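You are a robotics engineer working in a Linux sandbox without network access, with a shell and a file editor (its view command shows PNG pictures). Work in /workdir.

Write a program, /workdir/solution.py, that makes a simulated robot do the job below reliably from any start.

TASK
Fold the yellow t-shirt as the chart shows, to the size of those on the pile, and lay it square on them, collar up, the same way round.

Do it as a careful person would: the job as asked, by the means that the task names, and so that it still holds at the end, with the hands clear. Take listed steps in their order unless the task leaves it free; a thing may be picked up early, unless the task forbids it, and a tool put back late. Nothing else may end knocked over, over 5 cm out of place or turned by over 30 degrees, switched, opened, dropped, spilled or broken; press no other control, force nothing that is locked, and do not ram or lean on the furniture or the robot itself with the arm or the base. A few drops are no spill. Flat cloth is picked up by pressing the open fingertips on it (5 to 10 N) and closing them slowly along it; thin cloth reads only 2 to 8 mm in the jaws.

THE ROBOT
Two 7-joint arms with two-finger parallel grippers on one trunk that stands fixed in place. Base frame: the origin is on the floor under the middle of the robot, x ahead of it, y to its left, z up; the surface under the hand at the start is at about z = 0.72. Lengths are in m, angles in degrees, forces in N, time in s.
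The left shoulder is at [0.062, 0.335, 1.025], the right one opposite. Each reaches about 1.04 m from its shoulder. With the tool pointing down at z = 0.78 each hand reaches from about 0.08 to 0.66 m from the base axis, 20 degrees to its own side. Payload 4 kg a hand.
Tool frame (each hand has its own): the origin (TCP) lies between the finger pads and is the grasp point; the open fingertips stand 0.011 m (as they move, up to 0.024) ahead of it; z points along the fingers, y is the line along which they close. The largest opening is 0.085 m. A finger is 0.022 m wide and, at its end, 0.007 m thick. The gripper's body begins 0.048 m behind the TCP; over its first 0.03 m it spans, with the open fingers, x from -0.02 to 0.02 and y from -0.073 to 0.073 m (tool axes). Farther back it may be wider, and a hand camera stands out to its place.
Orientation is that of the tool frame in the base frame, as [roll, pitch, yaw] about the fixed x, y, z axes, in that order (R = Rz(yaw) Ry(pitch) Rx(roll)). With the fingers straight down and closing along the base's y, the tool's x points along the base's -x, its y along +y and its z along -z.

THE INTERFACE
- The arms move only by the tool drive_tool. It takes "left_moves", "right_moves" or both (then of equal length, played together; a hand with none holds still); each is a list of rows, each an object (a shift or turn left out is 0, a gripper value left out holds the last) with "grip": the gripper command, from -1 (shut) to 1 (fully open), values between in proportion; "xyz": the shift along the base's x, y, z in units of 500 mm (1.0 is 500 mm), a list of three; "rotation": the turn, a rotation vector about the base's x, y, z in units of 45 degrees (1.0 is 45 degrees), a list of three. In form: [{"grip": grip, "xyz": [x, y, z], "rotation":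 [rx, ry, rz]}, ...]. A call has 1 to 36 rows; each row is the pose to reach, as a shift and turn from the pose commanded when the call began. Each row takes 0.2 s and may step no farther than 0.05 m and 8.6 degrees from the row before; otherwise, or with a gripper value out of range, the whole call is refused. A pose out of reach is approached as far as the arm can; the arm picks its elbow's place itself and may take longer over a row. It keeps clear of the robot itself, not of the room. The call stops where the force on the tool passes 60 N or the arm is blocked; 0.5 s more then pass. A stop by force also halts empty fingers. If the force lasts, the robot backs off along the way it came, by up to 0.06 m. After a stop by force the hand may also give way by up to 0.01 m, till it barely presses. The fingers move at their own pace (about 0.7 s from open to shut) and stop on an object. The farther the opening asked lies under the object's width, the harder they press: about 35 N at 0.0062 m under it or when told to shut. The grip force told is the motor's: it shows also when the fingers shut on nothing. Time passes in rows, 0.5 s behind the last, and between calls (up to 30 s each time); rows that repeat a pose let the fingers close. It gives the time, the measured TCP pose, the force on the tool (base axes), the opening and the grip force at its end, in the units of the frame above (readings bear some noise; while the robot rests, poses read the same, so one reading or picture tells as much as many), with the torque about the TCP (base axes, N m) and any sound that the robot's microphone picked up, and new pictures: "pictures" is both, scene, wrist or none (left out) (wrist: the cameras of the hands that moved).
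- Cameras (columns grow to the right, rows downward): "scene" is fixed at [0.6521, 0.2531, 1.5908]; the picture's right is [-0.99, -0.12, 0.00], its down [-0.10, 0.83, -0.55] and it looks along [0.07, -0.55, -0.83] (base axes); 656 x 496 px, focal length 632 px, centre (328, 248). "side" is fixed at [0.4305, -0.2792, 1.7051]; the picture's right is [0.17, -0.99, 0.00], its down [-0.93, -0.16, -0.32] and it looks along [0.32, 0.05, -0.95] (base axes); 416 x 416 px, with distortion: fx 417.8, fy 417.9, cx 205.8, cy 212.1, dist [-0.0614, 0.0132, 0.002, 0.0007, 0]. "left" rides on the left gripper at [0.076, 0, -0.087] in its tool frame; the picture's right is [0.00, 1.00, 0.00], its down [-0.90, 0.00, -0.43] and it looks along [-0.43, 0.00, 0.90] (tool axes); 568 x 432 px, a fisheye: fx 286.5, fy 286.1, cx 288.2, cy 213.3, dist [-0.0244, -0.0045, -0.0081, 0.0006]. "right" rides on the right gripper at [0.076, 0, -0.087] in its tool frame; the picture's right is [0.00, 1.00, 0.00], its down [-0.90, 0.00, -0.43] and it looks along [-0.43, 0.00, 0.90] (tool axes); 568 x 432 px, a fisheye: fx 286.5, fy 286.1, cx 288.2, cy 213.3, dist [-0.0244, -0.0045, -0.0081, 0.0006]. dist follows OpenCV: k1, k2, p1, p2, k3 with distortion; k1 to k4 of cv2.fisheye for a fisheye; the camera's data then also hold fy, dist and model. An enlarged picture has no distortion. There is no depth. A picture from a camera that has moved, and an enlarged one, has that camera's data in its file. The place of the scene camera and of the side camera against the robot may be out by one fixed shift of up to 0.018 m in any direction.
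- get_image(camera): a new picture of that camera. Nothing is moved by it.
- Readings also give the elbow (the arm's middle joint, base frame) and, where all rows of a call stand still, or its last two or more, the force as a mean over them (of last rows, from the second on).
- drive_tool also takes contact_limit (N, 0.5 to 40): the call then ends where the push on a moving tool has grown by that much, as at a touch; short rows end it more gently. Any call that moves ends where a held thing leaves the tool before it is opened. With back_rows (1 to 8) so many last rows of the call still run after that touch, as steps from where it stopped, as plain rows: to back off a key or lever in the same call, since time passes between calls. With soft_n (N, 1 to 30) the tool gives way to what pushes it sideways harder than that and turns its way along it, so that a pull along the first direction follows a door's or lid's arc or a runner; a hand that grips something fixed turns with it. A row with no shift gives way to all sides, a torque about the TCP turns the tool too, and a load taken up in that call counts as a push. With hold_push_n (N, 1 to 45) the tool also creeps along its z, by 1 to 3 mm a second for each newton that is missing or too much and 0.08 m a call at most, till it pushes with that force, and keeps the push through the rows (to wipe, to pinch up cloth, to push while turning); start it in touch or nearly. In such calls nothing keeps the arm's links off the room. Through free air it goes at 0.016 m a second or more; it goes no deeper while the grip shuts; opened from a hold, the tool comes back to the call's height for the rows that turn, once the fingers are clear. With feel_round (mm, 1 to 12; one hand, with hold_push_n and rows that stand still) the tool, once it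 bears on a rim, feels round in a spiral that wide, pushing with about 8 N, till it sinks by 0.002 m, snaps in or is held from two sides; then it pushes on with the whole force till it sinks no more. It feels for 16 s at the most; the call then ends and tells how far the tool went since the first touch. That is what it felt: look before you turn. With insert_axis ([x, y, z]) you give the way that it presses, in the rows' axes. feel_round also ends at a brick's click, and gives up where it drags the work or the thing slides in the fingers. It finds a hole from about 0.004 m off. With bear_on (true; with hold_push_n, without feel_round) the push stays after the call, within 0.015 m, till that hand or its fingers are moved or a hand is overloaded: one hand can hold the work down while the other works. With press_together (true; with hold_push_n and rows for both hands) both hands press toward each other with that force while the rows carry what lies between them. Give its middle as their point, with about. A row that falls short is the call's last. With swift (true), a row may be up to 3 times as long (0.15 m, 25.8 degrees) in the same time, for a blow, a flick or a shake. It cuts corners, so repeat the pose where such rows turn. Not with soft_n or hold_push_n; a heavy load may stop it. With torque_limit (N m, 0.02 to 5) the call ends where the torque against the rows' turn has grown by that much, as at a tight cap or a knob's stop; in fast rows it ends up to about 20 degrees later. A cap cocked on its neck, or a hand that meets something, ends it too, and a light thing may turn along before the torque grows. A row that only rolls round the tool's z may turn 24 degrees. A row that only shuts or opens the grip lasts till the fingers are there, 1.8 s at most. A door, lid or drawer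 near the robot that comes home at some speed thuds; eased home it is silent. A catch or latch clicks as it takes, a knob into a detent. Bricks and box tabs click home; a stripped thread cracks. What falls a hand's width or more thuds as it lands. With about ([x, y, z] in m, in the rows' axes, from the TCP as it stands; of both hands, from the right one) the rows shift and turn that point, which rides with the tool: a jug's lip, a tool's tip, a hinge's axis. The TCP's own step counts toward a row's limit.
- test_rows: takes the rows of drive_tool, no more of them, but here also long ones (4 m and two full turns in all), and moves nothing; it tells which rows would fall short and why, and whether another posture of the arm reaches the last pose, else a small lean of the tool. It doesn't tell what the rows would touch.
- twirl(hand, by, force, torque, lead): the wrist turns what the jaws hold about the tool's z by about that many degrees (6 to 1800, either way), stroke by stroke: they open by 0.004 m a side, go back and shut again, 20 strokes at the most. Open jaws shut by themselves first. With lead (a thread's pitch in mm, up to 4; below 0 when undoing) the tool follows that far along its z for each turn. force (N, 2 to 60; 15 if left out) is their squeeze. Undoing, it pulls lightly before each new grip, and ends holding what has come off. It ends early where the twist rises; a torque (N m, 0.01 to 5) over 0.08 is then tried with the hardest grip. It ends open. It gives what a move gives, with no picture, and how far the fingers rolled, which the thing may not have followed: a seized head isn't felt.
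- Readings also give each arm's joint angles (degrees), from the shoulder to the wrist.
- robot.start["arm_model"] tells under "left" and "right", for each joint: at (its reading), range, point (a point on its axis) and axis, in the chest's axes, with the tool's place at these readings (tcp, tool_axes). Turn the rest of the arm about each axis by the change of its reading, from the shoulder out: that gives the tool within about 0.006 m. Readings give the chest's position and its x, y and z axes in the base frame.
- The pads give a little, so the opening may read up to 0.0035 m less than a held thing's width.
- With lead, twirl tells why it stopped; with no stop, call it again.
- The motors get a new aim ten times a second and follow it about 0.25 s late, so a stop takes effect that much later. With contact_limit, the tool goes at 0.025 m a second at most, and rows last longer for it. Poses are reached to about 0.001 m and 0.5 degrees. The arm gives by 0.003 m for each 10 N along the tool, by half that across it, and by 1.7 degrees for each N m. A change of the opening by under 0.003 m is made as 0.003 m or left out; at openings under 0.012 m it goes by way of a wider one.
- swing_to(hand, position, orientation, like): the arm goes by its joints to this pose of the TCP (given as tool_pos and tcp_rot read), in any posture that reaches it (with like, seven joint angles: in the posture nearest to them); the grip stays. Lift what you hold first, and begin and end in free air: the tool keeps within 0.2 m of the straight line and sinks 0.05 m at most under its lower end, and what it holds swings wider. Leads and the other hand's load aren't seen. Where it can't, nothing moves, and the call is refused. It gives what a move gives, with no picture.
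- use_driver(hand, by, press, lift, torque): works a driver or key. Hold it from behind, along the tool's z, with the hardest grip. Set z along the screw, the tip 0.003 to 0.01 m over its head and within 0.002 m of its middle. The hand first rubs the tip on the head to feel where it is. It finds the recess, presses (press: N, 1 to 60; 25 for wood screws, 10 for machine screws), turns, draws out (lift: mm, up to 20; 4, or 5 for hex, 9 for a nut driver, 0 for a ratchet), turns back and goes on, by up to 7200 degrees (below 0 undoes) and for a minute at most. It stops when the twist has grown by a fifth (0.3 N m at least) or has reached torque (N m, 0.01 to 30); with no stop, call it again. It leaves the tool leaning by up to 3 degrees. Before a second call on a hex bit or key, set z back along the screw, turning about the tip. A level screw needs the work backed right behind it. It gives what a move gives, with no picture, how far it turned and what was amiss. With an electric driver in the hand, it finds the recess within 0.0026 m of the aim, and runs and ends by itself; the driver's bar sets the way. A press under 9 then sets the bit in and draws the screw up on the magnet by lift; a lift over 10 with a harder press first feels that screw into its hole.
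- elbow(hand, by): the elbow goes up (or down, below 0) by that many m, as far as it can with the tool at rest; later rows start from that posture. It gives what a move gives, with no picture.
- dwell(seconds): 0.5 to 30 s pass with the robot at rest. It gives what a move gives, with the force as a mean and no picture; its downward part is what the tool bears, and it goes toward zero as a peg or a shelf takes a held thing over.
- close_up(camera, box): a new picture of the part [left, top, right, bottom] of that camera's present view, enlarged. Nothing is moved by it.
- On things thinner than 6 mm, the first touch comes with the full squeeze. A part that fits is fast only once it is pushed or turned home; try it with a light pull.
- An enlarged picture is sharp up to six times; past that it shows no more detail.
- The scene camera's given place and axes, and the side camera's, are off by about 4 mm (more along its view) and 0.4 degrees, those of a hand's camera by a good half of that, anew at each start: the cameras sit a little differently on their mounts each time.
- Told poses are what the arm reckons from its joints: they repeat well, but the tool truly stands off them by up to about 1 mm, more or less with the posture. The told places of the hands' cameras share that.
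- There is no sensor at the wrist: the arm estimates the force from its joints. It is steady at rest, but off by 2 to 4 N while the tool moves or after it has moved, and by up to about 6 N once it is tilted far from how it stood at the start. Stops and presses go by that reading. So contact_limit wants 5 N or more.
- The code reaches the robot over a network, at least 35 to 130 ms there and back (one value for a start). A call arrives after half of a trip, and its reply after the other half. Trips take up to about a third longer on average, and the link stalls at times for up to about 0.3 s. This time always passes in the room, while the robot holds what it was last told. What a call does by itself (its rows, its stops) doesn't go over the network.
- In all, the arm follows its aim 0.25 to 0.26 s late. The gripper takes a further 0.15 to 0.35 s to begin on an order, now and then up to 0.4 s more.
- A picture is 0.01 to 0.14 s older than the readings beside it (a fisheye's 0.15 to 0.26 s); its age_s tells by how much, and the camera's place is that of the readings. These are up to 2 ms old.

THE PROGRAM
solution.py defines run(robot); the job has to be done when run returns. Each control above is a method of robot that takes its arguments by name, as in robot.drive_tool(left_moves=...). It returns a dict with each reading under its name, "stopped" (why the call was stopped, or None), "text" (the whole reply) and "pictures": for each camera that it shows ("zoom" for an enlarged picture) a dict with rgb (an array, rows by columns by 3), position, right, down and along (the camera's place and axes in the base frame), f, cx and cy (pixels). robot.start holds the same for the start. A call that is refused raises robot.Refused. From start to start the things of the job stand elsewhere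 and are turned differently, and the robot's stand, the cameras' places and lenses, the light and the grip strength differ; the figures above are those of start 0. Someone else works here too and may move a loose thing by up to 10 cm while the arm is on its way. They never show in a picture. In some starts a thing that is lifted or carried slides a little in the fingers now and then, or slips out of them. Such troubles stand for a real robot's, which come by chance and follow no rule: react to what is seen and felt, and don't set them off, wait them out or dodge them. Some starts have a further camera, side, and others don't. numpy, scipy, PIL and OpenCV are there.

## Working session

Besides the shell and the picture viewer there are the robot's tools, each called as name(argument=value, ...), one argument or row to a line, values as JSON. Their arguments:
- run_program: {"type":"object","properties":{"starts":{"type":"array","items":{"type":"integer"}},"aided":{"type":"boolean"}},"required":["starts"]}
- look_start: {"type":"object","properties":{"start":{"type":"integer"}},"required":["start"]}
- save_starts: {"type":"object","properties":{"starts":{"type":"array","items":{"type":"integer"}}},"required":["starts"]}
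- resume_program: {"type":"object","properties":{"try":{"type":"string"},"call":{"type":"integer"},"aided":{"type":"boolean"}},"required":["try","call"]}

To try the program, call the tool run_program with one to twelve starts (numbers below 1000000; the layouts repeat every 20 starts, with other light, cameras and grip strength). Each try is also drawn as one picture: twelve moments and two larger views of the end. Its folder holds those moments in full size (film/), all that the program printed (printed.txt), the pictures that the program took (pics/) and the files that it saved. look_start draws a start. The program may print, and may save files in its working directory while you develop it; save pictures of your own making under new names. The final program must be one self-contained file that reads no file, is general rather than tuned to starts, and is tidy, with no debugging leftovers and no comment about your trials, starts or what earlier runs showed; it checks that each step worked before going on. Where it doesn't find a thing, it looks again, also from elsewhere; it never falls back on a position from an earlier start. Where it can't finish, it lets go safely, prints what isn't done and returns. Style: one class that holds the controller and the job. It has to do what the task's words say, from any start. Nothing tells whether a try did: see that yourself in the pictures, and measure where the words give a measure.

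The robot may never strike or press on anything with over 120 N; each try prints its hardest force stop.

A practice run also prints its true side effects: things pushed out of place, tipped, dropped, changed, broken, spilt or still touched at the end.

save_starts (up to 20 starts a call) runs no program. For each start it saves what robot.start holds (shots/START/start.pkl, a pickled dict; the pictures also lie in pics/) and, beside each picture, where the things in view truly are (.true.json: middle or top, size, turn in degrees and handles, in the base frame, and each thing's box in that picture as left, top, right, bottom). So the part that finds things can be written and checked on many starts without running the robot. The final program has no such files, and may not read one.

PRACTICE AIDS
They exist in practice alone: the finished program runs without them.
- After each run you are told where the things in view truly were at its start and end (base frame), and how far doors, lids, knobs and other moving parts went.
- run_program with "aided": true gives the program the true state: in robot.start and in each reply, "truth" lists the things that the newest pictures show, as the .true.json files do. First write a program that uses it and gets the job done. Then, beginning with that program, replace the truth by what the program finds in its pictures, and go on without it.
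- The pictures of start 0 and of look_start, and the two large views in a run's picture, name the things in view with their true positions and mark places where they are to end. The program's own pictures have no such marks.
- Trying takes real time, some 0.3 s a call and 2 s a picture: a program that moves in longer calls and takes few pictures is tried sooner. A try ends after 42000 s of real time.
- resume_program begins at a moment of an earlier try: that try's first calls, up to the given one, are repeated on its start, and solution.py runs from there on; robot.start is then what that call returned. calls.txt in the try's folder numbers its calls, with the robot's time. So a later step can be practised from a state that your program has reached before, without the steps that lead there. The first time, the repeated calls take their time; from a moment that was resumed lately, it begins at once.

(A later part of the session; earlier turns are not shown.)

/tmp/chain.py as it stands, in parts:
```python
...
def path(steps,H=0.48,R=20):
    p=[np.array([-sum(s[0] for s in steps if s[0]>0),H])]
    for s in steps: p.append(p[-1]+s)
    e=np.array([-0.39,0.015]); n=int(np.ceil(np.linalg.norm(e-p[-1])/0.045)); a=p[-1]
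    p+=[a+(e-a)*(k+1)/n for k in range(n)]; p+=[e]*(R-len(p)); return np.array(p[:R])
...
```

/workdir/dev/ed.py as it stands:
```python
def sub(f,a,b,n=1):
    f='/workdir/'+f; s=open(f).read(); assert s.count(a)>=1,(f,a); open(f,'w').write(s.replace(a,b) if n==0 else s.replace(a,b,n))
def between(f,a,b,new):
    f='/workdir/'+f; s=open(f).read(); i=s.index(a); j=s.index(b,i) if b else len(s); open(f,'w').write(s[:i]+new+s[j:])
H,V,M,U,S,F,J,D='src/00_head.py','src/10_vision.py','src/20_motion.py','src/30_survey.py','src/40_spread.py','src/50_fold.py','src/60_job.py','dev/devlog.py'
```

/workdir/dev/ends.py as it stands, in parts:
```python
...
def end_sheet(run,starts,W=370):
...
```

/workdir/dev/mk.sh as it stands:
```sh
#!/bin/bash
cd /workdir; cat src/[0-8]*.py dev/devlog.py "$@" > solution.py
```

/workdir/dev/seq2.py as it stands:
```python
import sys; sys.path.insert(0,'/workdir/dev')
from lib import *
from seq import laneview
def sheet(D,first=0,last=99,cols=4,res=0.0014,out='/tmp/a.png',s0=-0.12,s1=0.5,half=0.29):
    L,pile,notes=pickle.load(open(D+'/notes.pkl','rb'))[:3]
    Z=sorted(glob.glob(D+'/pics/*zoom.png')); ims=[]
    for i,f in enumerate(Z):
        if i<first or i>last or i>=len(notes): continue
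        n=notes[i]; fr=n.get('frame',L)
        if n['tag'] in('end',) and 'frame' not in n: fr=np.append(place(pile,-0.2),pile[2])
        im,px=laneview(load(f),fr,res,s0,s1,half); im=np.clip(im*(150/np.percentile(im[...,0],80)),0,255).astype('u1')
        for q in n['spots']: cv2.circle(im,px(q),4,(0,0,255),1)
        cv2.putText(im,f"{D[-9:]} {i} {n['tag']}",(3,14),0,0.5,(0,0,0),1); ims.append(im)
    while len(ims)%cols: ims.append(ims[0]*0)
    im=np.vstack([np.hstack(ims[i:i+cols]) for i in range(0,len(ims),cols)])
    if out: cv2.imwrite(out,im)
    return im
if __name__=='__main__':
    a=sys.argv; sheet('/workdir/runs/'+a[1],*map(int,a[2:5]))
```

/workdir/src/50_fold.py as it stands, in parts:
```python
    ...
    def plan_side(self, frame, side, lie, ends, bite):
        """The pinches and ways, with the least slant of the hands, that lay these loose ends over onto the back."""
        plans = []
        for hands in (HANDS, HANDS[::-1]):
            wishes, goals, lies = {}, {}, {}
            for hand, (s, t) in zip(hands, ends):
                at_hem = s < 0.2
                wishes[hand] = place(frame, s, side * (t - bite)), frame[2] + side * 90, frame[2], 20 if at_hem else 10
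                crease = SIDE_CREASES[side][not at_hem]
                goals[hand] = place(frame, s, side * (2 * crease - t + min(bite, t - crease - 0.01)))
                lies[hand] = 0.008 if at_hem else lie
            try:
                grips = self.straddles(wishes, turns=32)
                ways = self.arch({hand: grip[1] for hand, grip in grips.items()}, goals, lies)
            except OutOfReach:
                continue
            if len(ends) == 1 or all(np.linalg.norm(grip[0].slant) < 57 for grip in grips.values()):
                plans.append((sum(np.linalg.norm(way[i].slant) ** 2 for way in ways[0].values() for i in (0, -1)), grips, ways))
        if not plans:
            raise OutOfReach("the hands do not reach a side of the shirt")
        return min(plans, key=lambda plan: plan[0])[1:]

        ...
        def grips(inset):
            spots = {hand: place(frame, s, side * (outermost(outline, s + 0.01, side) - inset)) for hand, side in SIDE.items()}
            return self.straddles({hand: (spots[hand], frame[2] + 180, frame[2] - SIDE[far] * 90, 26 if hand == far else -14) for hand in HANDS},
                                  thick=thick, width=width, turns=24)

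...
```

```bash
cd /workdir; PYTHONPATH=dev python3 - <<'E'
from ed import *
sub(F,"if len(ends) == 1 or all(np.linalg.norm(grip[0].slant) < 57 for grip in grips.values()):","if len(ends) == 1 or np.linalg.norm(grips[hands[0]][0].slant) < 57:")
E
dev/mk.sh dev/e12.py
for k in "0 1 2 3 4 5 6 7 8 9" "10 11 12 13 14 15 16 17 18 19"; do SQ=1 python3 dev/dry.py $k > /tmp/dry_${k%% *}.txt 2>&1 & done; wait; cat /tmp/dry_{0,10}.txt | cut -c1-150; for n in $(seq 0 19); do echo $n $(grep -h -E "^TRANSFER" /tmp/x_start$n/log.txt) $(grep -h -E "^GRIPS" /tmp/x_start$n/log.txt | tail -1) $(grep -c "^GRIPS" /tmp/x_start$n/log.txt); done; tail -32 /tmp/x_start1/log.txt | cut -c1-200
```

```text
0 t 187 emin -0.60 gap -0.012 at 87 [] 0 [] [' (.535,.000,.000) (.132,.171,.182,.041,.124) SHIRT (']
1 t 214 emin -0.75 gap 0.040 at 163 [] 0 [] [' (.595,-.315,16.000) (.061,.076,.025,.025,.101) SHIR']
2 t 179 emin -0.39 gap 0.021 at 70 [] 0 [] [' (.545,.290,.000) (.021,.049,.088,.015,.015) SHIRT (']
3 t 211 emin -0.79 gap 0.049 at 163 [] 0 [] [' (.640,-.335,12.000) (-.013,.005,-.016,-.014,.057) S']
4 t 214 emin -0.80 gap 0.040 at 163 [] 0 [] [' (.600,-.305,16.000) (.061,.076,.030,.024,.155) SHIR']
5 t 204 emin -0.69 gap 0.040 at 154 [] 0 [] [' (.620,-.290,20.000) (.045,.082,.027,.025,.027) SHIR']
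6 t 183 emin -0.48 gap 0.010 at 82 [] 0 [] [' (.550,.075,8.000) (.066,.106,.116,.043,.078) SHIRT ']
7 t 182 emin -0.50 gap -0.004 at 85 [] 0 [] [' (.550,.075,8.000) (.066,.106,.116,.044,.082) SHIRT ']
8 t 184 emin -0.48 gap -0.004 at 84 [] 0 [] [' (.540,.095,4.000) (.085,.123,.138,.041,.060) SHIRT ']
9 t 207 emin -0.31 gap 0.019 at 80 [] 0 [] [' (.525,.385,.000) (-.011,.012,.017,-.008,-.010) SHIR']
10 t 182 emin -0.48 gap -0.003 at 84 [] 0 [] [' (.535,.165,4.000) (.064,.099,.122,.038,.059) SHIRT ']
11 t 183 emin -0.37 gap -0.003 at 88 [] 0 [] [' (.510,.275,.000) (.059,.086,.119,.025,.037) SHIRT (']
12 t 178 emin -0.36 gap -0.005 at 84 [] 0 [] [' (.555,.200,.000) (.051,.083,.112,.025,.029) SHIRT (']
13 t 206 emin -0.73 gap 0.040 at 152 [] 0 [] [' (.605,-.305,20.000) (.061,.093,.025,.023,.056) SHIR']
14 t 196 emin -0.35 gap -0.007 at 82 [] 0 [] [' (.485,.400,.000) (.014,.034,.023,.003,.005) SHIRT (']
15 t 196 emin -0.39 gap 0.003 at 81 [] 0 [] [' (.495,.390,.000) (.011,.033,.027,.012,.015) SHIRT (']
16 t 195 emin -0.32 gap 0.050 at 149 [] 0 [] [' (.480,.435,.000) (-.003,.016,-.006,-.003,-.005) SHI']
17 t 220 emin -0.69 gap 0.040 at 169 [] 0 [] [' (.640,-.265,16.000) (.026,.057,.035,.027,.059) SHIR']
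18 t 182 emin -0.38 gap 0.011 at 84 [] 0 [] [' (.520,.265,.000) (.055,.083,.122,.038,.026) SHIRT (']
19 t 182 emin -0.38 gap 0.001 at 84 [] 0 [] [' (.515,.260,.000) (.061,.090,.129,.026,.051) SHIRT (']
0 TRANSFER l (.018,.062) h0.045 f-90 s(48,-44) r (.034,-.064) h0.016 f-90 s(1,9) GRIPS l f-92 s(5,-26) r f-92 s(6,14) 7
1 TRANSFER l (.035,.062) h0.016 f-90 s(28,-39) r (.035,-.064) h0.016 f-90 s(-11,14) GRIPS l f-82 s(9,-25) r f-82 s(3,15) 9
2 TRANSFER l (.034,.065) h0.016 f90 s(7,-24) r (.035,-.062) h0.016 f90 s(2,27) GRIPS r f82 s(9,25) l f82 s(3,-15) 7
3 TRANSFER l (.018,.062) h0.045 f-90 s(62,-27) r (.035,-.064) h0.016 f-90 s(-12,14) GRIPS l f-82 s(10,-29) r f-82 s(3,15) 9
4 TRANSFER l (.018,.062) h0.045 f-90 s(59,-21) r (.035,-.064) h0.016 f-90 s(-9,14) GRIPS l f-82 s(9,-25) r f-82 s(3,15) 9
5 TRANSFER l (.035,.062) h0.016 f-90 s(35,-29) r (.035,-.064) h0.016 f-90 s(-10,15) GRIPS l f-82 s(9,-25) r f-82 s(3,15) 8
6 TRANSFER l (.035,.062) h0.016 f-90 s(-2,-31) r (.034,-.064) h0.016 f-90 s(0,9) GRIPS r f-92 s(6,14) l f-92 s(5,-26) 7
7 TRANSFER l (.035,.062) h0.016 f-90 s(10,-37) r (.034,-.064) h0.016 f-90 s(-5,12) GRIPS r f-92 s(6,14) l f-92 s(5,-26) 7
8 TRANSFER l (.035,.062) h0.016 f-90 s(31,-34) r (.035,-.064) h0.016 f-90 s(-9,16) GRIPS r f-92 s(6,14) l f-92 s(5,-26) 7
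9 TRANSFER r (.035,-.065) h0.016 f90 s(17,20) l (.035,.062) h0.016 f90 s(-9,-16) GRIPS r f83 s(9,31) l f83 s(4,-15) 8
10 TRANSFER l (.035,.062) h0.016 f-90 s(23,-38) r (.035,-.065) h0.016 f-90 s(-9,14) GRIPS r f-97 s(7,13) l f-97 s(2,-26) 7
11 TRANSFER l (.035,.062) h0.016 f-90 s(-7,-29) r (.035,-.065) h0.016 f-90 s(10,9) GRIPS r f-97 s(7,13) l f-97 s(2,-26) 7
12 TRANSFER l (.035,.062) h0.016 f-90 s(13,-32) r (.034,-.065) h0.016 f-90 s(-2,18) GRIPS r f-97 s(7,13) l f-97 s(2,-26) 7
13 TRANSFER l (.026,.062) h0.030 f-90 s(55,-15) r (.035,-.064) h0.016 f-90 s(-9,13) GRIPS l f-82 s(9,-25) r f-82 s(3,15) 8
14 TRANSFER r (.035,-.065) h0.016 f90 s(-9,26) l (.035,.062) h0.016 f90 s(13,-10) GRIPS r f83 s(9,27) l f83 s(4,-15) 8
15 TRANSFER r (.035,-.065) h0.016 f90 s(-2,28) l (.035,.062) h0.016 f90 s(14,-15) GRIPS r f83 s(9,25) l f83 s(4,-15) 8
16 TRANSFER r (.035,-.062) h0.016 f90 s(10,33) l (.034,.065) h0.016 f90 s(3,-18) GRIPS r f82 s(10,29) l f82 s(3,-15) 8
17 TRANSFER l (.035,.062) h0.016 f-90 s(42,-18) r (.035,-.064) h0.016 f-90 s(-9,13) GRIPS l f-82 s(9,-25) r f-82 s(3,15) 9
18 TRANSFER l (.035,.062) h0.016 f-90 s(-2,-31) r (.035,-.065) h0.016 f-90 s(12,9) GRIPS r f-97 s(7,13) l f-97 s(2,-26) 7
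19 TRANSFER l (.035,.062) h0.016 f-90 s(-8,-27) r (.035,-.065) h0.016 f-90 s(-11,13) GRIPS r f-97 s(7,13) l f-97 s(2,-26) 7
PACKET (.744,-.277,17.030) (.218,.185) over (3,4,4,4)
 approach 11r 0s t=146 R(.744,-.277,.778) F(0,0,0) w85.0 J(4,67,-3,41,3,73,-46) L(.555,.545,1.040) F(0,0,0) w85.0 J(-23,24,2,75,-1,70,1)
 slide 2r 0s t=147 R(.744,-.277,.724) F(0,0,0) w85.0 J(4,70,-3,42,3,67,-46)
 slide 25r 0s t=152 R(.670,-.252,.724) F(0,0,0) w85.0 J(-10,67,-41,66,44,62,106)
 slide 2r 0s t=153 R(.670,-.252,.774) F(0,0,0) w85.0 J(-11,64,-43,65,42,66,108)
 look_from 18r 0s t=158 R(.526,-.293,1.050) F(0,0,0) w85.0 J(-28,9,-33,100,0,50,12) L(.600,.309,1.040) F(0,0,0) w85.0 J(-3,25,-8,75,4,70,-3)
TRUTH yaw open 0 top 0 own ['(0,0)', '(0,0)', '(0,0)', '(0,0)'] neck (0,0)
PACKET (.671,-.251,188.000) (.218,.185) over (3,3,3,3)
 look_from 8r 0s t=160 R(.328,-.492,1.059) F(0,0,0) w85.0 J(-48,-18,-11,122,-8,51,9) L(.549,.102,1.040) F(0,0,0) w85.0 J(15,26,-16,75,8,71,-6)
TRANSFER l (.035,.062) h0.016 f-90 s(28,-39) r (.035,-.064) h0.016 f-90 s(-11,14)
GRIPS l f-82 s(9,-25) r f-82 s(3,15)
 approach 12r 0s t=163 L(.580,-.205,.759) F(0,0,0) w85.0 J(28,64,-28,65,20,32,31) R(.596,-.323,.757) F(0,0,0) w85.0 J(-22,52,-24,90,6,40,-80)
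 pinch 12r 0s t=166 L(.618,-.201,.725) F(0,0,0) w6.0 J(26,69,-30,58,20,35,36) R(.635,-.319,.723) F(0,0,0) w6.0 J(-20,57,-23,81,7,43,-80)
 turn_over 31r 0s t=173 L(.314,-.418,.956) F(0,0,0) w6.0 J(51,60,-43,39,19,63,46) R(.254,-.529,.953) F(0,0,0) w6.0 J(-73,7,-14,115,-11,66,-55)
 turn_over 12r 0s t=176 L(.463,-.498,.787) F(0,0,0) w6.0 J(46,79,-41,40,24,24,59) R(.403,-.609,.781) F(0,0,0) w6.0 J(-54,47,-12,89,-2,60,-72)
 turn_over 8r 0s t=178 L(.522,-.522,.847) F(0,0,0) w28.0 J(48,77,-35,40,26,10,57) R(.456,-.645,.834) F(0,0,0) w28.0 J(-51,49,-12,71,-2,75,-75)
 look_from 16r 0s t=182 R(.328,-.492,1.059) F(0,0,0) w85.0 J(-68,-20,-23,121,-17,53,21) L(.549,.102,1.040) F(0,0,0) w85.0 J(20,25,-7,75,4,70,-3)
 approach 15r 0s t=185 R(.398,-.534,.818) F(0,0,0) w85.0 J(-48,26,-21,128,33,16,-29) L(.549,.102,1.040) F(0,0,0) w85.0 J(20,25,-7,75,4,70,-3)
 smooth 9r 0s t=188 R(.513,-.595,.827) F(0,0,0) w85.0 J(-48,38,-26,103,30,31,-24)
 look_from 8r 0s t=190 R(.328,-.492,1.059) F(0,0,0) w85.0 J(-80,-22,-30,121,-23,55,28) L(.549,.102,1.040) F(0,0,0) w85.0 J(20,25,-7,75,4,70,-3)
 approach 15r 0s t=193 R(.410,-.513,.818) F(0,0,0) w85.0 J(-51,28,-31,128,49,20,-49) L(.549,.102,1.040) F(0,0,0) w85.0 J(20,25,-7,75,4,70,-3)
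 smooth 9r 0s t=196 R(.524,-.574,.824) F(0,0,0) w85.0 J(-52,41,-37,103,44,36,-38)
 approach 13r 0s t=199 R(.387,-.555,.818) F(0,0,0) w85.0 J(-62,29,-34,127,48,20,-40) L(.549,.102,1.040) F(0,0,0) w85.0 J(20,25,-7,75,4,70,-3)
 smooth 9r 0s t=201 R(.501,-.617,.824) F(0,0,0) w85.0 J(-59,42,-39,103,44,36,-32)
 look_from 9r 0s t=204 R(.328,-.492,1.059) F(0,0,0) w85.0 J(-98,-26,-37,121,-32,61,40) L(.549,.102,1.040) F(0,0,0) w85.0 J(20,25,-7,75,4,70,-3)
 swing 0s t=207 right True (-32,-18,-0,122,-1,50,1) 
 approach 8r 0s t=209 R(.394,-.531,.821) F(0,0,0) w85.0 J(-31,29,0,115,-0,37,3) L(.549,.102,1.040) F(0,0,0) w85.0 J(20,25,-7,75,4,70,-3)
 nudge 2r 0s t=210 R(.394,-.531,.773) F(0,0,0) w85.0 J(-31,35,0,117,-0,28,3)
 nudge 2r 0s t=211 R(.401,-.518,.773) F(0,0,0) w85.0 J(-29,35,0,117,-0,28,1)
 nudge 2r 0s t=212 R(.401,-.518,.813) F(0,0,0) w85.0 J(-29,30,0,115,-0,35,1)
 look_from 7r 0s t=214 R(.328,-.492,1.059) F(0,0,0) w85.0 J(-30,-18,1,122,0,50,-0) L(.549,.102,1.040) F(0,0,0) w85.0 J(20,25,-7,75,4,70,-3)
END 0 min
```

run_program(
  starts=[39,41,44,48,50,53,55,60],
  aided=true,
)

```text
start 39: the program ran to its end; ended at 244 s after 120 calls; force stops 0; side effects: none; picture: runs/017_start39/film.png
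truly, at the start (base frame, m): yellow t-shirt middle [0.653, 0.205, 0.746], its own corners (two of the hem, then the upper outer ends) [[0.668, 0.194, 0.721], [0.65, 0.258, 0.721], [0.638, 0.298, 0.725], [0.698, 0.117, 0.721]], the middle of its top edge [0.682, 0.316, 0.721], 24% lying open; folded yellow t-shirt middle [0.621, -0.153, 0.751], turned -87.0 degrees; folded yellow t-shirt middle [0.634, -0.158, 0.73], turned -89.0 degrees
truly, at the end (base frame, m): yellow t-shirt middle [0.652, -0.152, 0.773], its own corners (two of the hem, then the upper outer ends) [[0.72, -0.124, 0.77], [0.704, -0.177, 0.773], [0.665, -0.242, 0.769], [0.628, -0.146, 0.772]], the middle of its top edge [0.75, -0.134, 0.726], 27% lying open; folded yellow t-shirt middle [0.621, -0.153, 0.751], turned -87.0 degrees; folded yellow t-shirt middle [0.634, -0.158, 0.73], turned -89.0 degrees

start 41: the program ran to its end; ended at 260 s after 97 calls; force stops 0; side effects: print tee is still touched; picture: runs/017_start41/film.png
truly, at the start (base frame, m): yellow t-shirt middle [0.603, -0.242, 0.746], its own corners (two of the hem, then the upper outer ends) [[0.61, -0.259, 0.721], [0.63, -0.195, 0.721], [0.642, -0.155, 0.725], [0.594, -0.34, 0.721]], the middle of its top edge [0.688, -0.164, 0.721], 24% lying open; folded yellow t-shirt middle [0.4, -0.53, 0.751], turned -118.0 degrees; folded yellow t-shirt middle [0.409, -0.539, 0.73], turned -121.0 degrees; folding chart middle [0.651, -0.799, 0.853], turned -123.0 degrees
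truly, at the end (base frame, m): yellow t-shirt middle [0.289, -0.468, 0.89], its own corners (two of the hem, then the upper outer ends) [[0.299, -0.415, 0.967], [0.254, -0.504, 0.959], [0.299, -0.473, 0.909], [0.318, -0.413, 0.927]], the middle of its top edge [0.273, -0.452, 0.954], 8% lying open; folded yellow t-shirt middle [0.4, -0.53, 0.751], turned -118.0 degrees; folded yellow t-shirt middle [0.409, -0.539, 0.73], turned -121.0 degrees

start 44: the program ran to its end; ended at 251 s after 112 calls; force stops 0; side effects: print tee is still touched; picture: runs/017_start44/film.png
truly, at the start (base frame, m): yellow t-shirt middle [0.606, -0.263, 0.746], its own corners (two of the hem, then the upper outer ends) [[0.614, -0.28, 0.721], [0.629, -0.215, 0.721], [0.638, -0.174, 0.725], [0.604, -0.362, 0.721]], the middle of its top edge [0.684, -0.179, 0.721], 24% lying open; folded yellow t-shirt middle [0.401, -0.587, 0.751], turned -145.0 degrees; folded yellow t-shirt middle [0.397, -0.603, 0.73], turned -147.0 degrees
truly, at the end (base frame, m): yellow t-shirt middle [0.387, -0.596, 0.777], its own corners (two of the hem, then the upper outer ends) [[0.531, -0.633, 0.776], [0.427, -0.677, 0.782], [0.349, -0.599, 0.771], [0.411, -0.558, 0.777]], the middle of its top edge [0.377, -0.69, 0.799], 25% lying open; folded yellow t-shirt middle [0.401, -0.587, 0.751], turned -145.0 degrees; folded yellow t-shirt middle [0.397, -0.603, 0.73], turned -147.0 degrees; folding chart middle [0.623, -0.838, 0.853], turned -117.0 degrees

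start 48: the program ran to its end; ended at 268 s after 111 calls; force stops 0; side effects: print tee is still touched; picture: runs/017_start48/film.png
truly, at the start (base frame, m): yellow t-shirt middle [0.623, -0.043, 0.746], its own corners (two of the hem, then the upper outer ends) [[0.638, -0.055, 0.721], [0.621, 0.01, 0.721], [0.61, 0.051, 0.725], [0.666, -0.132, 0.721]], the middle of its top edge [0.653, 0.067, 0.721], 24% lying open; folded yellow t-shirt middle [0.698, -0.276, 0.751], turned -110.0 degrees; folded yellow t-shirt middle [0.704, -0.285, 0.73], turned -112.0 degrees
truly, at the end (base frame, m): yellow t-shirt middle [0.671, 0.038, 0.733], its own corners (two of the hem, then the upper outer ends) [[0.597, 0.055, 0.761], [0.611, -0.006, 0.756], [0.618, -0.029, 0.724], [0.631, 0.092, 0.73]], the middle of its top edge [0.597, 0.031, 0.73], 22% lying open; folded yellow t-shirt middle [0.698, -0.276, 0.751], turned -110.0 degrees; folded yellow t-shirt middle [0.704, -0.285, 0.73], turned -112.0 degrees

start 50: the program ran to its end; ended at 227 s after 119 calls; force stops 0; side effects: none; picture: runs/017_start50/film.png
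truly, at the start (base frame, m): yellow t-shirt middle [0.685, -0.051, 0.746], its own corners (two of the hem, then the upper outer ends) [[0.702, -0.061, 0.721], [0.678, 0.002, 0.721], [0.663, 0.041, 0.725], [0.738, -0.135, 0.721]], the middle of its top edge [0.705, 0.062, 0.721], 24% lying open; folded yellow t-shirt middle [0.672, -0.328, 0.751], turned -102.0 degrees; folded yellow t-shirt middle [0.68, -0.341, 0.73], turned -105.0 degrees
truly, at the end (base frame, m): yellow t-shirt middle [0.758, -0.347, 0.771], its own corners (two of the hem, then the upper outer ends) [[0.808, -0.345, 0.744], [0.781, -0.406, 0.765], [0.758, -0.39, 0.772], [0.757, -0.304, 0.771]], the middle of its top edge [0.798, -0.368, 0.722], 23% lying open; folded yellow t-shirt middle [0.672, -0.328, 0.751], turned -102.0 degrees; folded yellow t-shirt middle [0.68, -0.341, 0.73], turned -105.0 degrees

start 53: the program ran to its end; ended at 261 s after 112 calls; force stops 0; side effects: none; picture: runs/017_start53/film.png
truly, at the start (base frame, m): yellow t-shirt middle [0.693, -0.232, 0.746], its own corners (two of the hem, then the upper outer ends) [[0.703, -0.248, 0.721], [0.711, -0.182, 0.721], [0.716, -0.14, 0.725], [0.701, -0.33, 0.721]], the middle of its top edge [0.763, -0.141, 0.721], 24% lying open; folded yellow t-shirt middle [0.453, -0.515, 0.751], turned -146.0 degrees; folded yellow t-shirt middle [0.449, -0.53, 0.73], turned -149.0 degrees
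truly, at the end (base frame, m): yellow t-shirt middle [0.48, -0.554, 0.775], its own corners (two of the hem, then the upper outer ends) [[0.568, -0.563, 0.762], [0.477, -0.617, 0.774], [0.444, -0.641, 0.755], [0.522, -0.529, 0.773]], the middle of its top edge [0.532, -0.614, 0.726], 27% lying open; folded yellow t-shirt middle [0.453, -0.515, 0.751], turned -146.0 degrees; folded yellow t-shirt middle [0.449, -0.53, 0.73], turned -149.0 degrees

start 55: the program ran to its end; ended at 240 s after 127 calls; force stops 0; side effects: none; picture: runs/017_start55/film.png
truly, at the start (base frame, m): yellow t-shirt middle [0.653, 0.385, 0.746], its own corners (two of the hem, then the upper outer ends) [[0.667, 0.373, 0.721], [0.654, 0.439, 0.721], [0.645, 0.48, 0.725], [0.691, 0.294, 0.721]], the middle of its top edge [0.69, 0.494, 0.721], 24% lying open; folded yellow t-shirt middle [0.733, 0.058, 0.751], turned -106.0 degrees; folded yellow t-shirt middle [0.74, 0.048, 0.73], turned -109.0 degrees
truly, at the end (base frame, m): yellow t-shirt middle [0.858, 0.023, 0.764], its own corners (two of the hem, then the upper outer ends) [[0.892, 0.028, 0.725], [0.85, -0.021, 0.759], [0.854, 0.021, 0.761], [0.885, 0.063, 0.767]], the middle of its top edge [0.867, 0.016, 0.722], 21% lying open; folded yellow t-shirt middle [0.733, 0.058, 0.751], turned -106.0 degrees; folded yellow t-shirt middle [0.74, 0.048, 0.73], turned -109.0 degrees

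start 60: the program ran to its end; ended at 242 s after 120 calls; force stops 0; side effects: none; picture: runs/017_start60/film.png
truly, at the start (base frame, m): yellow t-shirt middle [0.665, -0.122, 0.746], its own corners (two of the hem, then the upper outer ends) [[0.681, -0.131, 0.721], [0.656, -0.069, 0.721], [0.64, -0.03, 0.725], [0.719, -0.205, 0.721]], the middle of its top edge [0.682, -0.008, 0.721], 24% lying open; folded yellow t-shirt middle [0.693, -0.445, 0.751], turned -105.0 degrees; folded yellow t-shirt middle [0.701, -0.457, 0.73], turned -107.0 degrees
truly, at the end (base frame, m): yellow t-shirt middle [0.834, -0.479, 0.758], its own corners (two of the hem, then the upper outer ends) [[0.841, -0.454, 0.741], [0.818, -0.514, 0.738], [0.824, -0.466, 0.758], [0.868, -0.411, 0.737]], the middle of its top edge [0.821, -0.509, 0.722], 17% lying open; folded yellow t-shirt middle [0.693, -0.445, 0.751], turned -105.0 degrees; folded yellow t-shirt middle [0.701, -0.457, 0.73], turned -107.0 degrees
```

```bash
cd /workdir; for n in 39 41 44 48 50 53 55 60; do echo == $n; grep -E "^(HOLD|STRIP|PACKET|SETBACK|OVER|STACK|END|TIMEUP|COLLAR|TRANSFER|  !!|Trace)" runs/017_start$n/log.txt | cut -c1-200; done
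```

```text
== 39
HOLD H lay 0 misses 0 match 0.27 area 0.034
HOLD T lay 1 misses 0 match 0.35 area 0.101
HOLD F lay 2 misses 0 match 0.64 area 0.103
STRIP (.732,.282,2.053) (.421,.195) over (4,6,11,18)
COLLAR (.000,.000)
PACKET (.663,.282,.053) (.219,.198) over (4,2,10,16)
SETBACK the shirt is not folded square and to the pile's size
PACKET (.653,.164,177.500) (.221,.200) over (3,2,11,16)
SETBACK the shirt is not folded square and to the pile's size
TRANSFER l (.034,.074) h0.016 f-90 s(-10,-26) r (.035,-.068) h0.016 f-90 s(-11,13)
OVER (-0,14,-10,18) True H (58,66,72,74,76)
STACK end centre (-.008,-.001) corners ['(.103,.085)', '(-.093,.107)', '(-.110,-.092)', '(.084,-.096)'] neck (.095,-.001) {'top_z': 0.799, 'lies_open': 0.29} [('(.004,-.003)', 0), ('(.017,-.009)', -2)
OVER (-2,14,2,18) True H (56,66,72,74,74)
STACK end centre (-.005,-.001) corners ['(-.092,.107)', '(-.108,-.092)', '(.084,-.097)', '(.103,.086)'] neck (.100,.000) {'top_z': 0.798, 'lies_open': 0.29} [('(.004,-.003)', 0), ('(.017,-.009)', -2)]
OVER (-8,20,20,7) True H (38,66,82,98,104)
STACK end centre (.036,-.005) corners ['(.128,.074)', '(-.040,.095)', '(-.055,-.098)', '(.129,-.090)'] neck (.134,.009) {'top_z': 0.822, 'lies_open': 0.26} [('(.004,-.003)', 0), ('(.017,-.009)', -2)]
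OVER (-7,20,18,10) True H (36,66,80,86,128)
STACK end centre (.035,-.004) corners ['(.129,.076)', '(-.047,.097)', '(-.055,-.096)', '(.129,-.089)'] neck (.134,.009) {'top_z': 0.809, 'lies_open': 0.27} [('(.004,-.003)', 0), ('(.017,-.009)', -2)]
END 90 min
== 41
HOLD H lay 0 misses 0 match 0.28 area 0.034
HOLD T lay 1 misses 0 match 0.35 area 0.101
HOLD F lay 2 misses 0 match 0.53 area 0.101
HOLD T lay 3 misses 0 match 0.57 area 0.128
HOLD F lay 4 misses 0 match 0.74 area 0.127
STRIP (.823,-.247,16.521) (.422,.189) over (1,6,12,2)
COLLAR (.005,-.004)
PACKET (.766,-.267,14.521) (.211,.192) over (5,4,9,2)
PACKET (.672,-.234,196.000) (.214,.195) over (2,2,10,3)
TRANSFER l (.034,.067) h0.016 f-90 s(22,-43) r (.034,-.068) h0.016 f-90 s(-11,15)
TIMEUP
== 44
HOLD H lay 0 misses 0 match 0.28 area 0.034
HOLD T lay 1 misses 0 match 0.42 area 0.097
HOLD F lay 2 misses 0 match 0.61 area 0.118
STRIP (.791,-.221,25.228) (.416,.189) over (9,3,15,5)
COLLAR (-.002,-.016)
PACKET (.736,-.258,24.228) (.207,.189) over (3,2,13,8)
PACKET (.670,-.249,188.500) (.204,.188) over (6,2,10,4)
TRANSFER l (.018,.062) h0.045 f-90 s(59,-20) r (.034,-.060) h0.016 f-90 s(-9,14)
OVER (38,10,-13,13) False H (32,62,86,98,98)
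STACK end centre (-.043,-.019) corners ['(-.143,.027)', '(-.127,-.092)', '(.071,-.086)', '(.086,.098)'] neck (-.031,-.088) {'top_z': 0.823, 'lies_open': 0.28} [('(.001,-.003)', 0), ('(.012,-.015)', -2
OVER (37,12,-14,13) False H (0,56,82,94,96)
STACK end centre (-.043,-.018) corners ['(-.143,.027)', '(-.125,-.093)', '(.071,-.088)', '(.087,.098)'] neck (-.028,-.087) {'top_z': 0.821, 'lies_open': 0.28} [('(.001,-.003)', 0), ('(.012,-.015)', -2
OVER (-9,11,15,9) False H (34,58,94,112,122)
STACK end centre (.001,-.018) corners ['(-.077,.077)', '(-.059,-.095)', '(.120,-.076)', '(.115,.104)'] neck (.078,-.084) {'top_z': 0.838, 'lies_open': 0.25} [('(.001,-.003)', 0), ('(.012,-.015)', -2)]
TIMEUP
== 48
HOLD H lay 0 misses 0 match 0.27 area 0.033
HOLD T lay 1 misses 0 match 0.33 area 0.101
HOLD F lay 2 misses 0 match 0.60 area 0.101
  !! ['(.582,.093,1.140)', '(.599,-.355,1.040)'] None | left hand out of reach, approached as far as the arm can: row 1 (row 1: the arm would meet the other arm; short by 0.014 m and 0.0 degrees) left
SETBACK an arm fell short
HOLD N lay 0 misses 0 match 0.59 area 0.104
HOLD N lay 1 misses 0 match 0.83 area 0.142
HOLD F lay 2 misses 0 match 0.89 area 0.143
STRIP (.754,.143,7.256) (.426,.191) over (2,2,12,3)
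COLLAR (-.008,-.014)
PACKET (.685,.124,4.756) (.222,.188) over (3,4,11,4)
PACKET (.655,.045,180.000) (.227,.188) over (5,6,9,2)
TRANSFER l (.035,.078) h0.016 f-90 s(30,-31) r (.035,-.080) h0.016 f-90 s(-9,16)
TIMEUP
== 50
HOLD H lay 0 misses 0 match 0.27 area 0.035
HOLD T lay 1 misses 0 match 0.28 area 0.100
HOLD F lay 2 misses 0 match 0.67 area 0.099
STRIP (.749,.184,.169) (.419,.183) over (2,1,10,2)
COLLAR (.010,.013)
PACKET (.686,.193,2.169) (.220,.184) over (2,2,10,1)
PACKET (.646,.061,180.000) (.221,.185) over (6,2,12,2)
TRANSFER l (.035,.063) h0.016 f-90 s(26,-34) r (.034,-.065) h0.016 f-90 s(-9,13)
OVER (-6,7,-1,10) True H (64,72,78,78,80)
STACK end centre (-.007,-.002) corners ['(-.086,.102)', '(-.109,-.082)', '(.079,-.102)', '(.115,.060)'] neck (.089,-.024) {'top_z': 0.798, 'lies_open': 0.26} [('(-.001,-.005)', 0), ('(.010,-.016)', -3
OVER (-4,8,19,14) True H (56,64,72,74,76)
STACK end centre (.005,-.003) corners ['(-.069,.104)', '(-.099,-.079)', '(.097,-.103)', '(.118,.066)'] neck (.107,-.027) {'top_z': 0.799, 'lies_open': 0.26} [('(-.001,-.005)', 0), ('(.010,-.016)', -3)
OVER (-5,2,57,7) True H (34,64,82,88,88)
STACK end centre (.086,-.006) corners ['(.014,.091)', '(-.004,-.089)', '(.175,-.091)', '(.174,.067)'] neck (.131,-.018) {'top_z': 0.809, 'lies_open': 0.23} [('(-.001,-.005)', 0), ('(.010,-.016)', -3)]
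OVER (-5,2,56,7) True H (34,60,82,86,88)
STACK end centre (.087,-.006) corners ['(.015,.091)', '(-.003,-.087)', '(.175,-.091)', '(.174,.067)'] neck (.131,-.018) {'top_z': 0.809, 'lies_open': 0.23} [('(-.001,-.005)', 0), ('(.010,-.016)', -3)]
END 86 min
== 53
HOLD H lay 0 misses 0 match 0.28 area 0.034
HOLD T lay 1 misses 0 match 0.35 area 0.097
HOLD N lay 2 misses 0 match 0.48 area 0.096
SETBACK the fingers have missed the cloth
HOLD F lay 3 misses 1 match 0.49 area 0.094
STRIP (.808,-.225,26.518) (.416,.191) over (4,7,13,5)
COLLAR (-.003,-.009)
PACKET (.743,-.263,24.518) (.225,.192) over (4,5,12,3)
PACKET (.680,-.243,191.000) (.228,.195) over (2,6,13,3)
TRANSFER l (.026,.089) h0.030 f-90 s(51,-16) r (.034,-.085) h0.016 f-90 s(-9,13)
OVER (-6,10,10,17) True H (58,72,80,91,96)
STACK end centre (-.003,.003) corners ['(-.088,.102)', '(-.100,-.095)', '(.081,-.103)', '(.089,.096)'] neck (.103,.017) {'top_z': 0.818, 'lies_open': 0.28} [('(.000,.002)', 0), ('(.011,-.010)', -3)]
TIMEUP
== 55
HOLD H lay 0 misses 0 match 0.27 area 0.034
HOLD T lay 1 misses 0 match 0.24 area 0.094
HOLD F lay 2 misses 0 match 0.60 area 0.103
STRIP (.697,.413,6.269) (.409,.189) over (12,5,10,8)
COLLAR (.012,-.009)
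PACKET (.627,.401,3.769) (.216,.191) over (3,6,7,9)
PACKET (.652,.367,168.000) (.215,.194) over (4,5,7,6)
TRANSFER r (.035,-.061) h0.016 f90 s(-6,30) l (.035,.064) h0.016 f90 s(13,-12)
OVER (-5,0,-0,21) True H (68,76,82,90,92)
STACK end centre (-.004,.007) corners ['(-.085,.113)', '(-.101,-.096)', '(.073,-.080)', '(.118,.070)'] neck (.093,.006) {'top_z': 0.806, 'lies_open': 0.27} [('(-.001,.002)', 0), ('(.009,-.006)', -3)]
OVER (-5,7,28,24) True H (40,72,84,94,96)
STACK end centre (.045,.006) corners ['(-.023,.111)', '(-.050,-.093)', '(.141,-.074)', '(.143,.075)'] neck (.127,.009) {'top_z': 0.817, 'lies_open': 0.26} [('(-.001,.002)', 0), ('(.009,-.006)', -3)]
OVER (-5,7,86,25) True H (36,42,86,126,128)
STACK end centre (.129,.004) corners ['(.083,.120)', '(.037,-.060)', '(.162,-.107)', '(.195,.078)'] neck (.140,-.000) {'top_z': 0.816, 'lies_open': 0.21} [('(-.001,.002)', 0), ('(.009,-.006)', -3)]
OVER (-5,4,87,28) True H (32,38,80,96,128)
STACK end centre (.129,.004) corners ['(.083,.120)', '(.037,-.060)', '(.162,-.107)', '(.195,.078)'] neck (.140,-.000) {'top_z': 0.816, 'lies_open': 0.21} [('(-.001,.002)', 0), ('(.009,-.006)', -3)]
END 89 min
== 60
HOLD H lay 0 misses 0 match 0.27 area 0.035
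HOLD T lay 1 misses 0 match 0.36 area 0.092
HOLD F lay 2 misses 0 match 0.48 area 0.082
STRIP (.750,-.007,4.050) (.417,.201) over (5,6,11,3)
COLLAR (-.003,-.001)
PACKET (.675,-.007,7.050) (.224,.202) over (3,4,12,5)
PACKET (.657,.006,179.000) (.225,.203) over (5,4,12,0)
TRANSFER l (.026,.076) h0.030 f-90 s(47,-41) r (.035,-.072) h0.016 f-90 s(-0,12)
OVER (-7,16,2,4) True H (64,74,88,94,96)
STACK end centre (.007,.003) corners ['(-.072,.085)', '(-.090,-.089)', '(.093,-.102)', '(.117,.074)'] neck (.060,-.005) {'top_z': 0.818, 'lies_open': 0.26} [('(.003,.004)', -1), ('(.014,-.006)', -3)]
OVER (-7,17,35,14) True H (40,74,90,112,120)
STACK end centre (.048,.007) corners ['(-.009,.105)', '(-.046,-.077)', '(.108,-.107)', '(.168,.053)'] neck (.139,-.022) {'top_z': 0.824, 'lies_open': 0.25} [('(.003,.004)', -1), ('(.014,-.006)', -3)]
OVER (-7,13,89,10) True H (34,40,78,88,96)
STACK end centre (.149,.005) corners ['(.084,.089)', '(.096,-.096)', '(.159,-.108)', '(.213,.087)'] neck (.143,-.027) {'top_z': 0.813, 'lies_open': 0.17} [('(.003,.004)', -1), ('(.014,-.006)', -3)]
OVER (-6,13,89,10) True H (36,40,80,90,114)
STACK end centre (.149,.005) corners ['(.084,.089)', '(.096,-.096)', '(.159,-.108)', '(.213,.087)'] neck (.143,-.027) {'top_z': 0.813, 'lies_open': 0.17} [('(.003,.004)', -1), ('(.014,-.006)', -3)]
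END 90 min
```

```bash
cd /workdir; python3 dev/ends.py 017 39 50 53; cp /tmp/a.png /tmp/b.png;  python3 dev/ends.py 017 55 60 44 
```

```text
(no output)
```

```bash
cd /workdir; cat > dev/ends3.py <<'E'
import sys; sys.path.insert(0,'/workdir/dev')
import ends; from ends import *
def sheet(run,specs,W=300):
    out=[]
    for sp in specs:
        n,_,k=sp.partition(':'); end_sheet(run,[n],W); im=cv2.imread('/tmp/a.png')
        for j in map(int,k or '0'):
            if (j+1)*W<=im.shape[1]: out.append(im[:,j*W:(j+1)*W])
    cv2.imwrite('/tmp/a.png',np.hstack(out))
sheet(sys.argv[1],sys.argv[2:])
E
python3 dev/ends3.py 017 39 50 53 55 60 44
```

```text
(no output)
```

View /tmp/a.png

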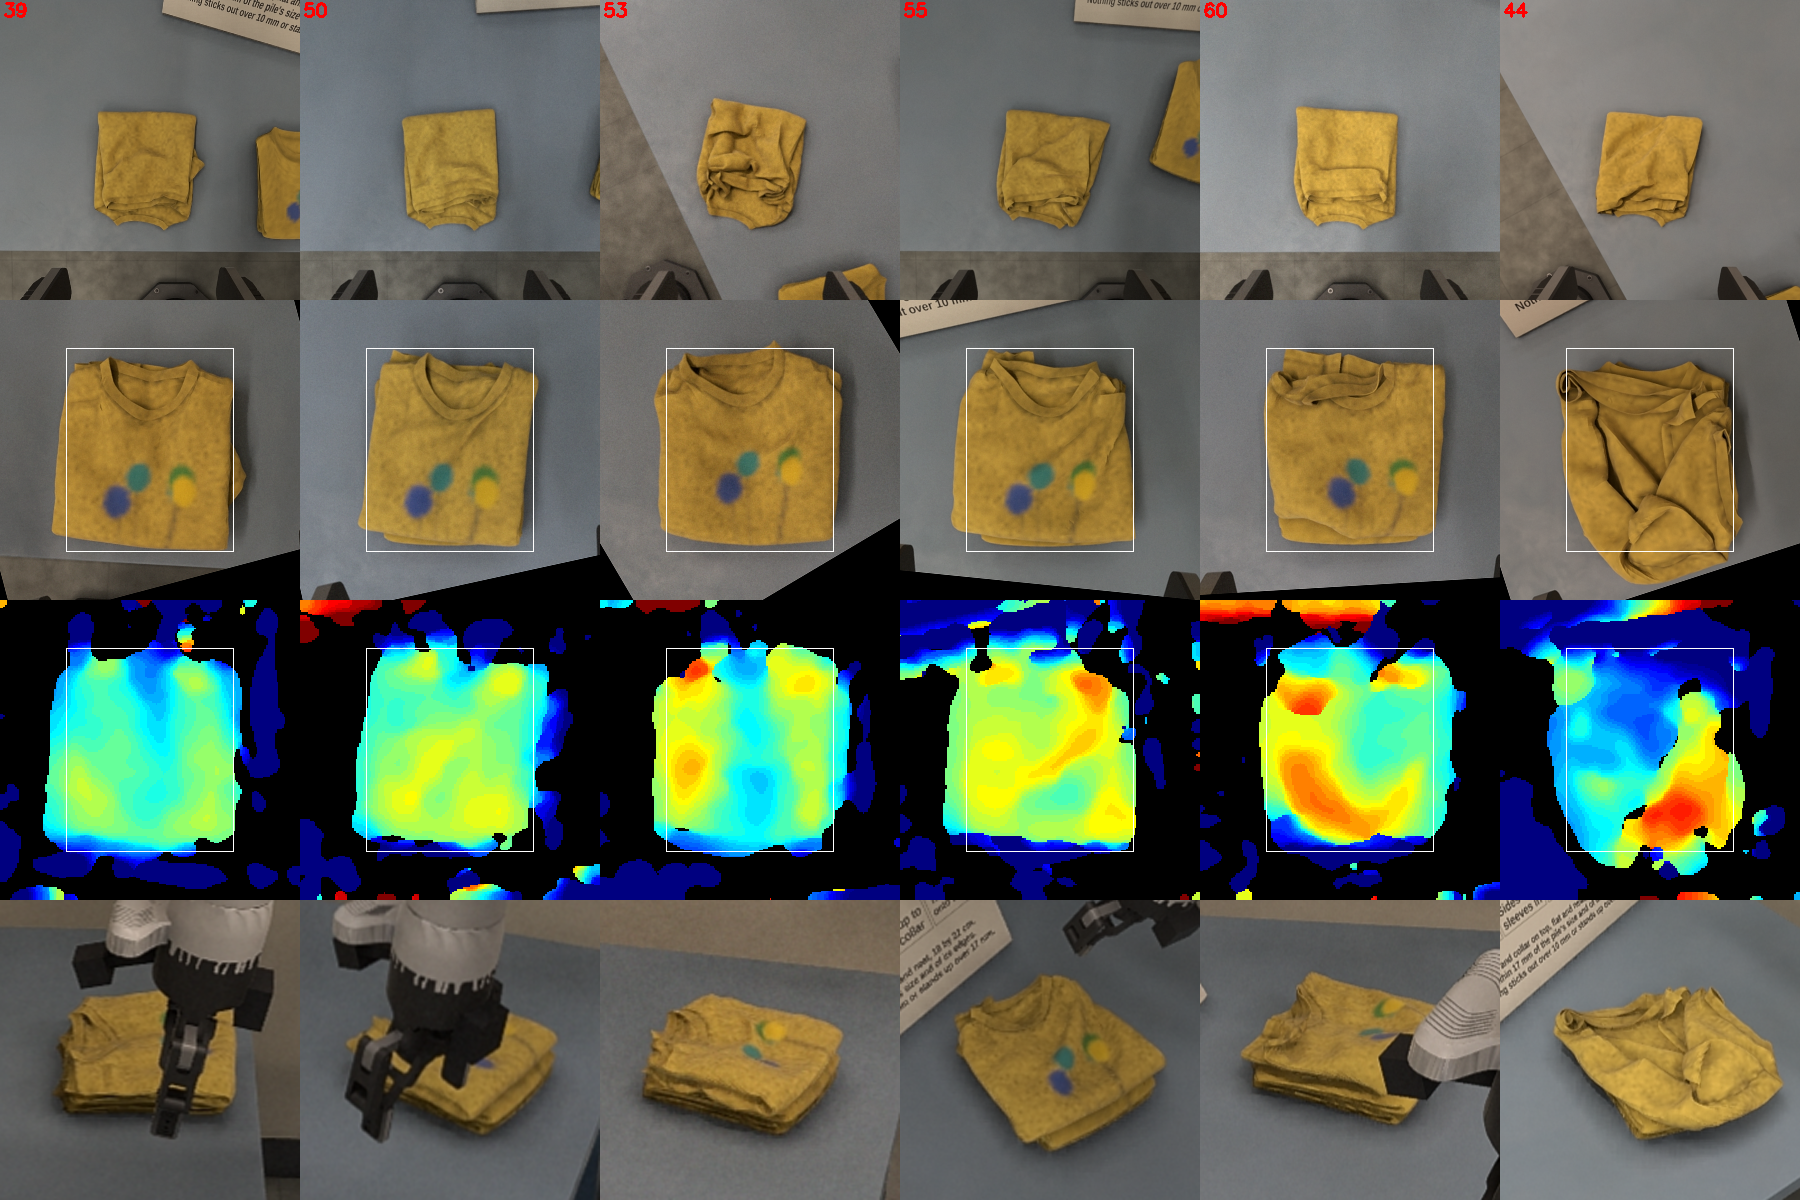

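```bash
cd /workdir; python3 dev/ends3.py 017 39:12 50:1 55:1 60:12; for n in 39 41 44 48 50 53 55 60; do echo == $n; grep -A12 -E "^TRANSFER" runs/017_start$n/log.txt | grep -E "pinch|turn_over|smooth|GRIPS" | sed 's/J([^)]*)//g' | cut -c1-200; grep nudge runs/017_start$n/log.txt | sed 's/J([^)]*)//g'; done
```

```text
== 39
GRIPS r f-92 s(6,14) l f-92 s(4,-26)
 pinch 12r 131s t=176 R(.607,.102,.730) F(-1,1,9) w7.9  L(.612,.233,.728) F(-2,2,9) w6.8 
 turn_over 25r 267s t=182 L(.477,-.083,.955) F(-1,0,0) w6.4  R(.485,-.225,.953) F(-1,0,-0) w7.7 
 turn_over 11r 186s t=184 L(.647,-.075,.784) F(-2,-1,4) w6.4  R(.654,-.216,.782) F(-0,3,3) w7.7 
 turn_over 8r 122s t=187 L(.709,-.064,.834) F(-2,-1,4) w28.4  R(.719,-.219,.832) F(-1,1,0) w27.5 
 nudge 2r 71s t=237 R(.606,-.150,.775) F(2,-1,4) w85.1 
 nudge 2r 35s t=238 R(.606,-.136,.775) F(-2,-3,1) w85.6 
 nudge 2r 28s t=239 R(.605,-.135,.815) F(-1,-1,1) w85.1 
== 41
GRIPS l f-74 s(12,-24) r f-74 s(1,15)
 pinch 12r 119s t=253 L(.610,-.190,.731) F(1,-0,8) w7.6  R(.649,-.310,.729) F(2,1,8) w9.6 
 turn_over 31r 242s t=260 L(.312,-.404,.956) F(0,-1,1) w7.2  R(.249,-.523,.953) F(4,0,-1) w8.8 
== 44
GRIPS l f-82 s(9,-25) r f-82 s(3,15)
 pinch 12r 159s t=183 L(.613,-.196,.733) F(-2,-1,8) w6.7  R(.629,-.316,.729) F(-3,-1,6) w6.5 
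 turn_over 29r 351s t=189 L(.374,-.439,.958) F(-4,-1,0) w6.5  R(.275,-.509,.953) F(-0,-1,-3) w5.3 
 turn_over 11r 211s t=193 L(.463,-.563,.815) F(-3,-1,-1) w6.5  R(.373,-.647,.781) F(-1,1,-0) w4.8 
 turn_over 8r 103s t=195 L(.492,-.597,.877) F(-3,-1,-1) w28.3  R(.405,-.703,.833) F(1,-0,-3) w28.1 
 nudge 2r 75s t=251 R(.397,-.575,.781) F(-2,-0,2) w85.2 
== 48
GRIPS r f-90 s(5,14) l f-90 s(5,-26)
 pinch 12r 80s t=268 R(.615,-.030,.729) F(-4,0,9) w8.8  L(.615,.116,.728) F(-1,1,5) w6.8 
== 50
GRIPS r f-90 s(5,14) l f-90 s(5,-26)
 pinch 12r 107s t=165 R(.605,-.003,.729) F(-3,-0,6) w14.9  L(.604,.117,.730) F(-2,-1,9) w7.9 
 turn_over 26r 245s t=171 L(.556,-.235,.955) F(-1,-1,-0) w7.3  R(.528,-.360,.952) F(0,1,-2) w8.3 
 turn_over 12r 153s t=174 L(.721,-.270,.787) F(-1,-2,2) w7.3  R(.694,-.395,.781) F(-2,1,1) w8.3 
 turn_over 8r 107s t=176 L(.784,-.276,.845) F(1,0,-0) w28.4  R(.755,-.415,.830) F(-1,0,-2) w28.4 
 nudge 2r 44s t=219 R(.664,-.323,.773) F(-0,2,-1) w84.8 
 nudge 2r 32s t=220 R(.678,-.326,.773) F(-1,3,-1) w84.8 
 nudge 2r 30s t=221 R(.678,-.325,.812) F(-2,1,-2) w84.8 
== 53
GRIPS l f-79 s(10,-24) r f-79 s(3,15)
 pinch 12r 178s t=225 L(.626,-.169,.728) F(-2,-1,4) w4.7  R(.658,-.330,.726) F(0,1,5) w8.6 
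 turn_over 29r 326s t=232 L(.450,-.355,.957) F(-0,-0,-1) w4.7  R(.306,-.451,.953) F(2,-1,-1) w7.9 
 turn_over 11r 139s t=235 L(.539,-.488,.800) F(-2,-1,-1) w4.7  R(.400,-.591,.781) F(0,-1,1) w7.9 
 turn_over 8r 64s t=237 L(.581,-.537,.863) F(1,-2,-1) w27.7  R(.430,-.648,.833) F(-1,-1,-1) w28.1 
== 55
GRIPS r f78 s(11,24) l f78 s(2,-15)
 pinch 12r 146s t=180 R(.594,.321,.731) F(-0,0,8) w8.3  L(.621,.440,.728) F(-3,-0,8) w8.3 
 turn_over 21r 276s t=185 L(.622,.156,.952) F(-1,-0,-1) w7.7  R(.587,.036,.955) F(1,2,1) w7.7 
 turn_over 11r 192s t=188 L(.784,.108,.782) F(-2,1,-0) w8.0  R(.749,-.013,.784) F(-0,1,2) w8.0 
 turn_over 8r 130s t=191 L(.847,.095,.837) F(-0,1,-4) w27.5  R(.808,-.037,.834) F(-1,1,0) w28.1 
 nudge 2r 7s t=233 L(.723,.058,.775) F(-0,-0,-1) w85.2 
 nudge 2r 3s t=234 L(.727,.074,.776) F(-1,-2,-1) w85.2 
 nudge 2r 3s t=235 L(.727,.073,.816) F(-1,0,-2) w85.2 
== 60
GRIPS r f-91 s(6,14) l f-91 s(5,-26)
 pinch 12r 129s t=176 R(.615,-.060,.728) F(-0,0,8) w9.2  L(.617,.078,.730) F(-2,-2,7) w8.5 
 turn_over 28r 307s t=182 L(.576,-.341,.957) F(-2,-3,-0) w7.9  R(.540,-.485,.953) F(-0,2,-0) w8.8 
 turn_over 12r 196s t=185 L(.732,-.382,.802) F(-1,-5,2) w7.6  R(.705,-.525,.781) F(-0,3,3) w8.8 
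 turn_over 8r 140s t=188 L(.777,-.386,.862) F(-2,-4,1) w27.5  R(.764,-.548,.833) F(-0,-1,-2) w27.5 
 nudge 2r 7s t=233 R(.679,-.445,.774) F(1,-1,0) w84.8 
 nudge 2r 4s t=234 R(.693,-.449,.775) F(1,1,-0) w85.1 
 nudge 2r 5s t=236 R(.693,-.449,.814) F(1,-1,-1) w85.1 
```

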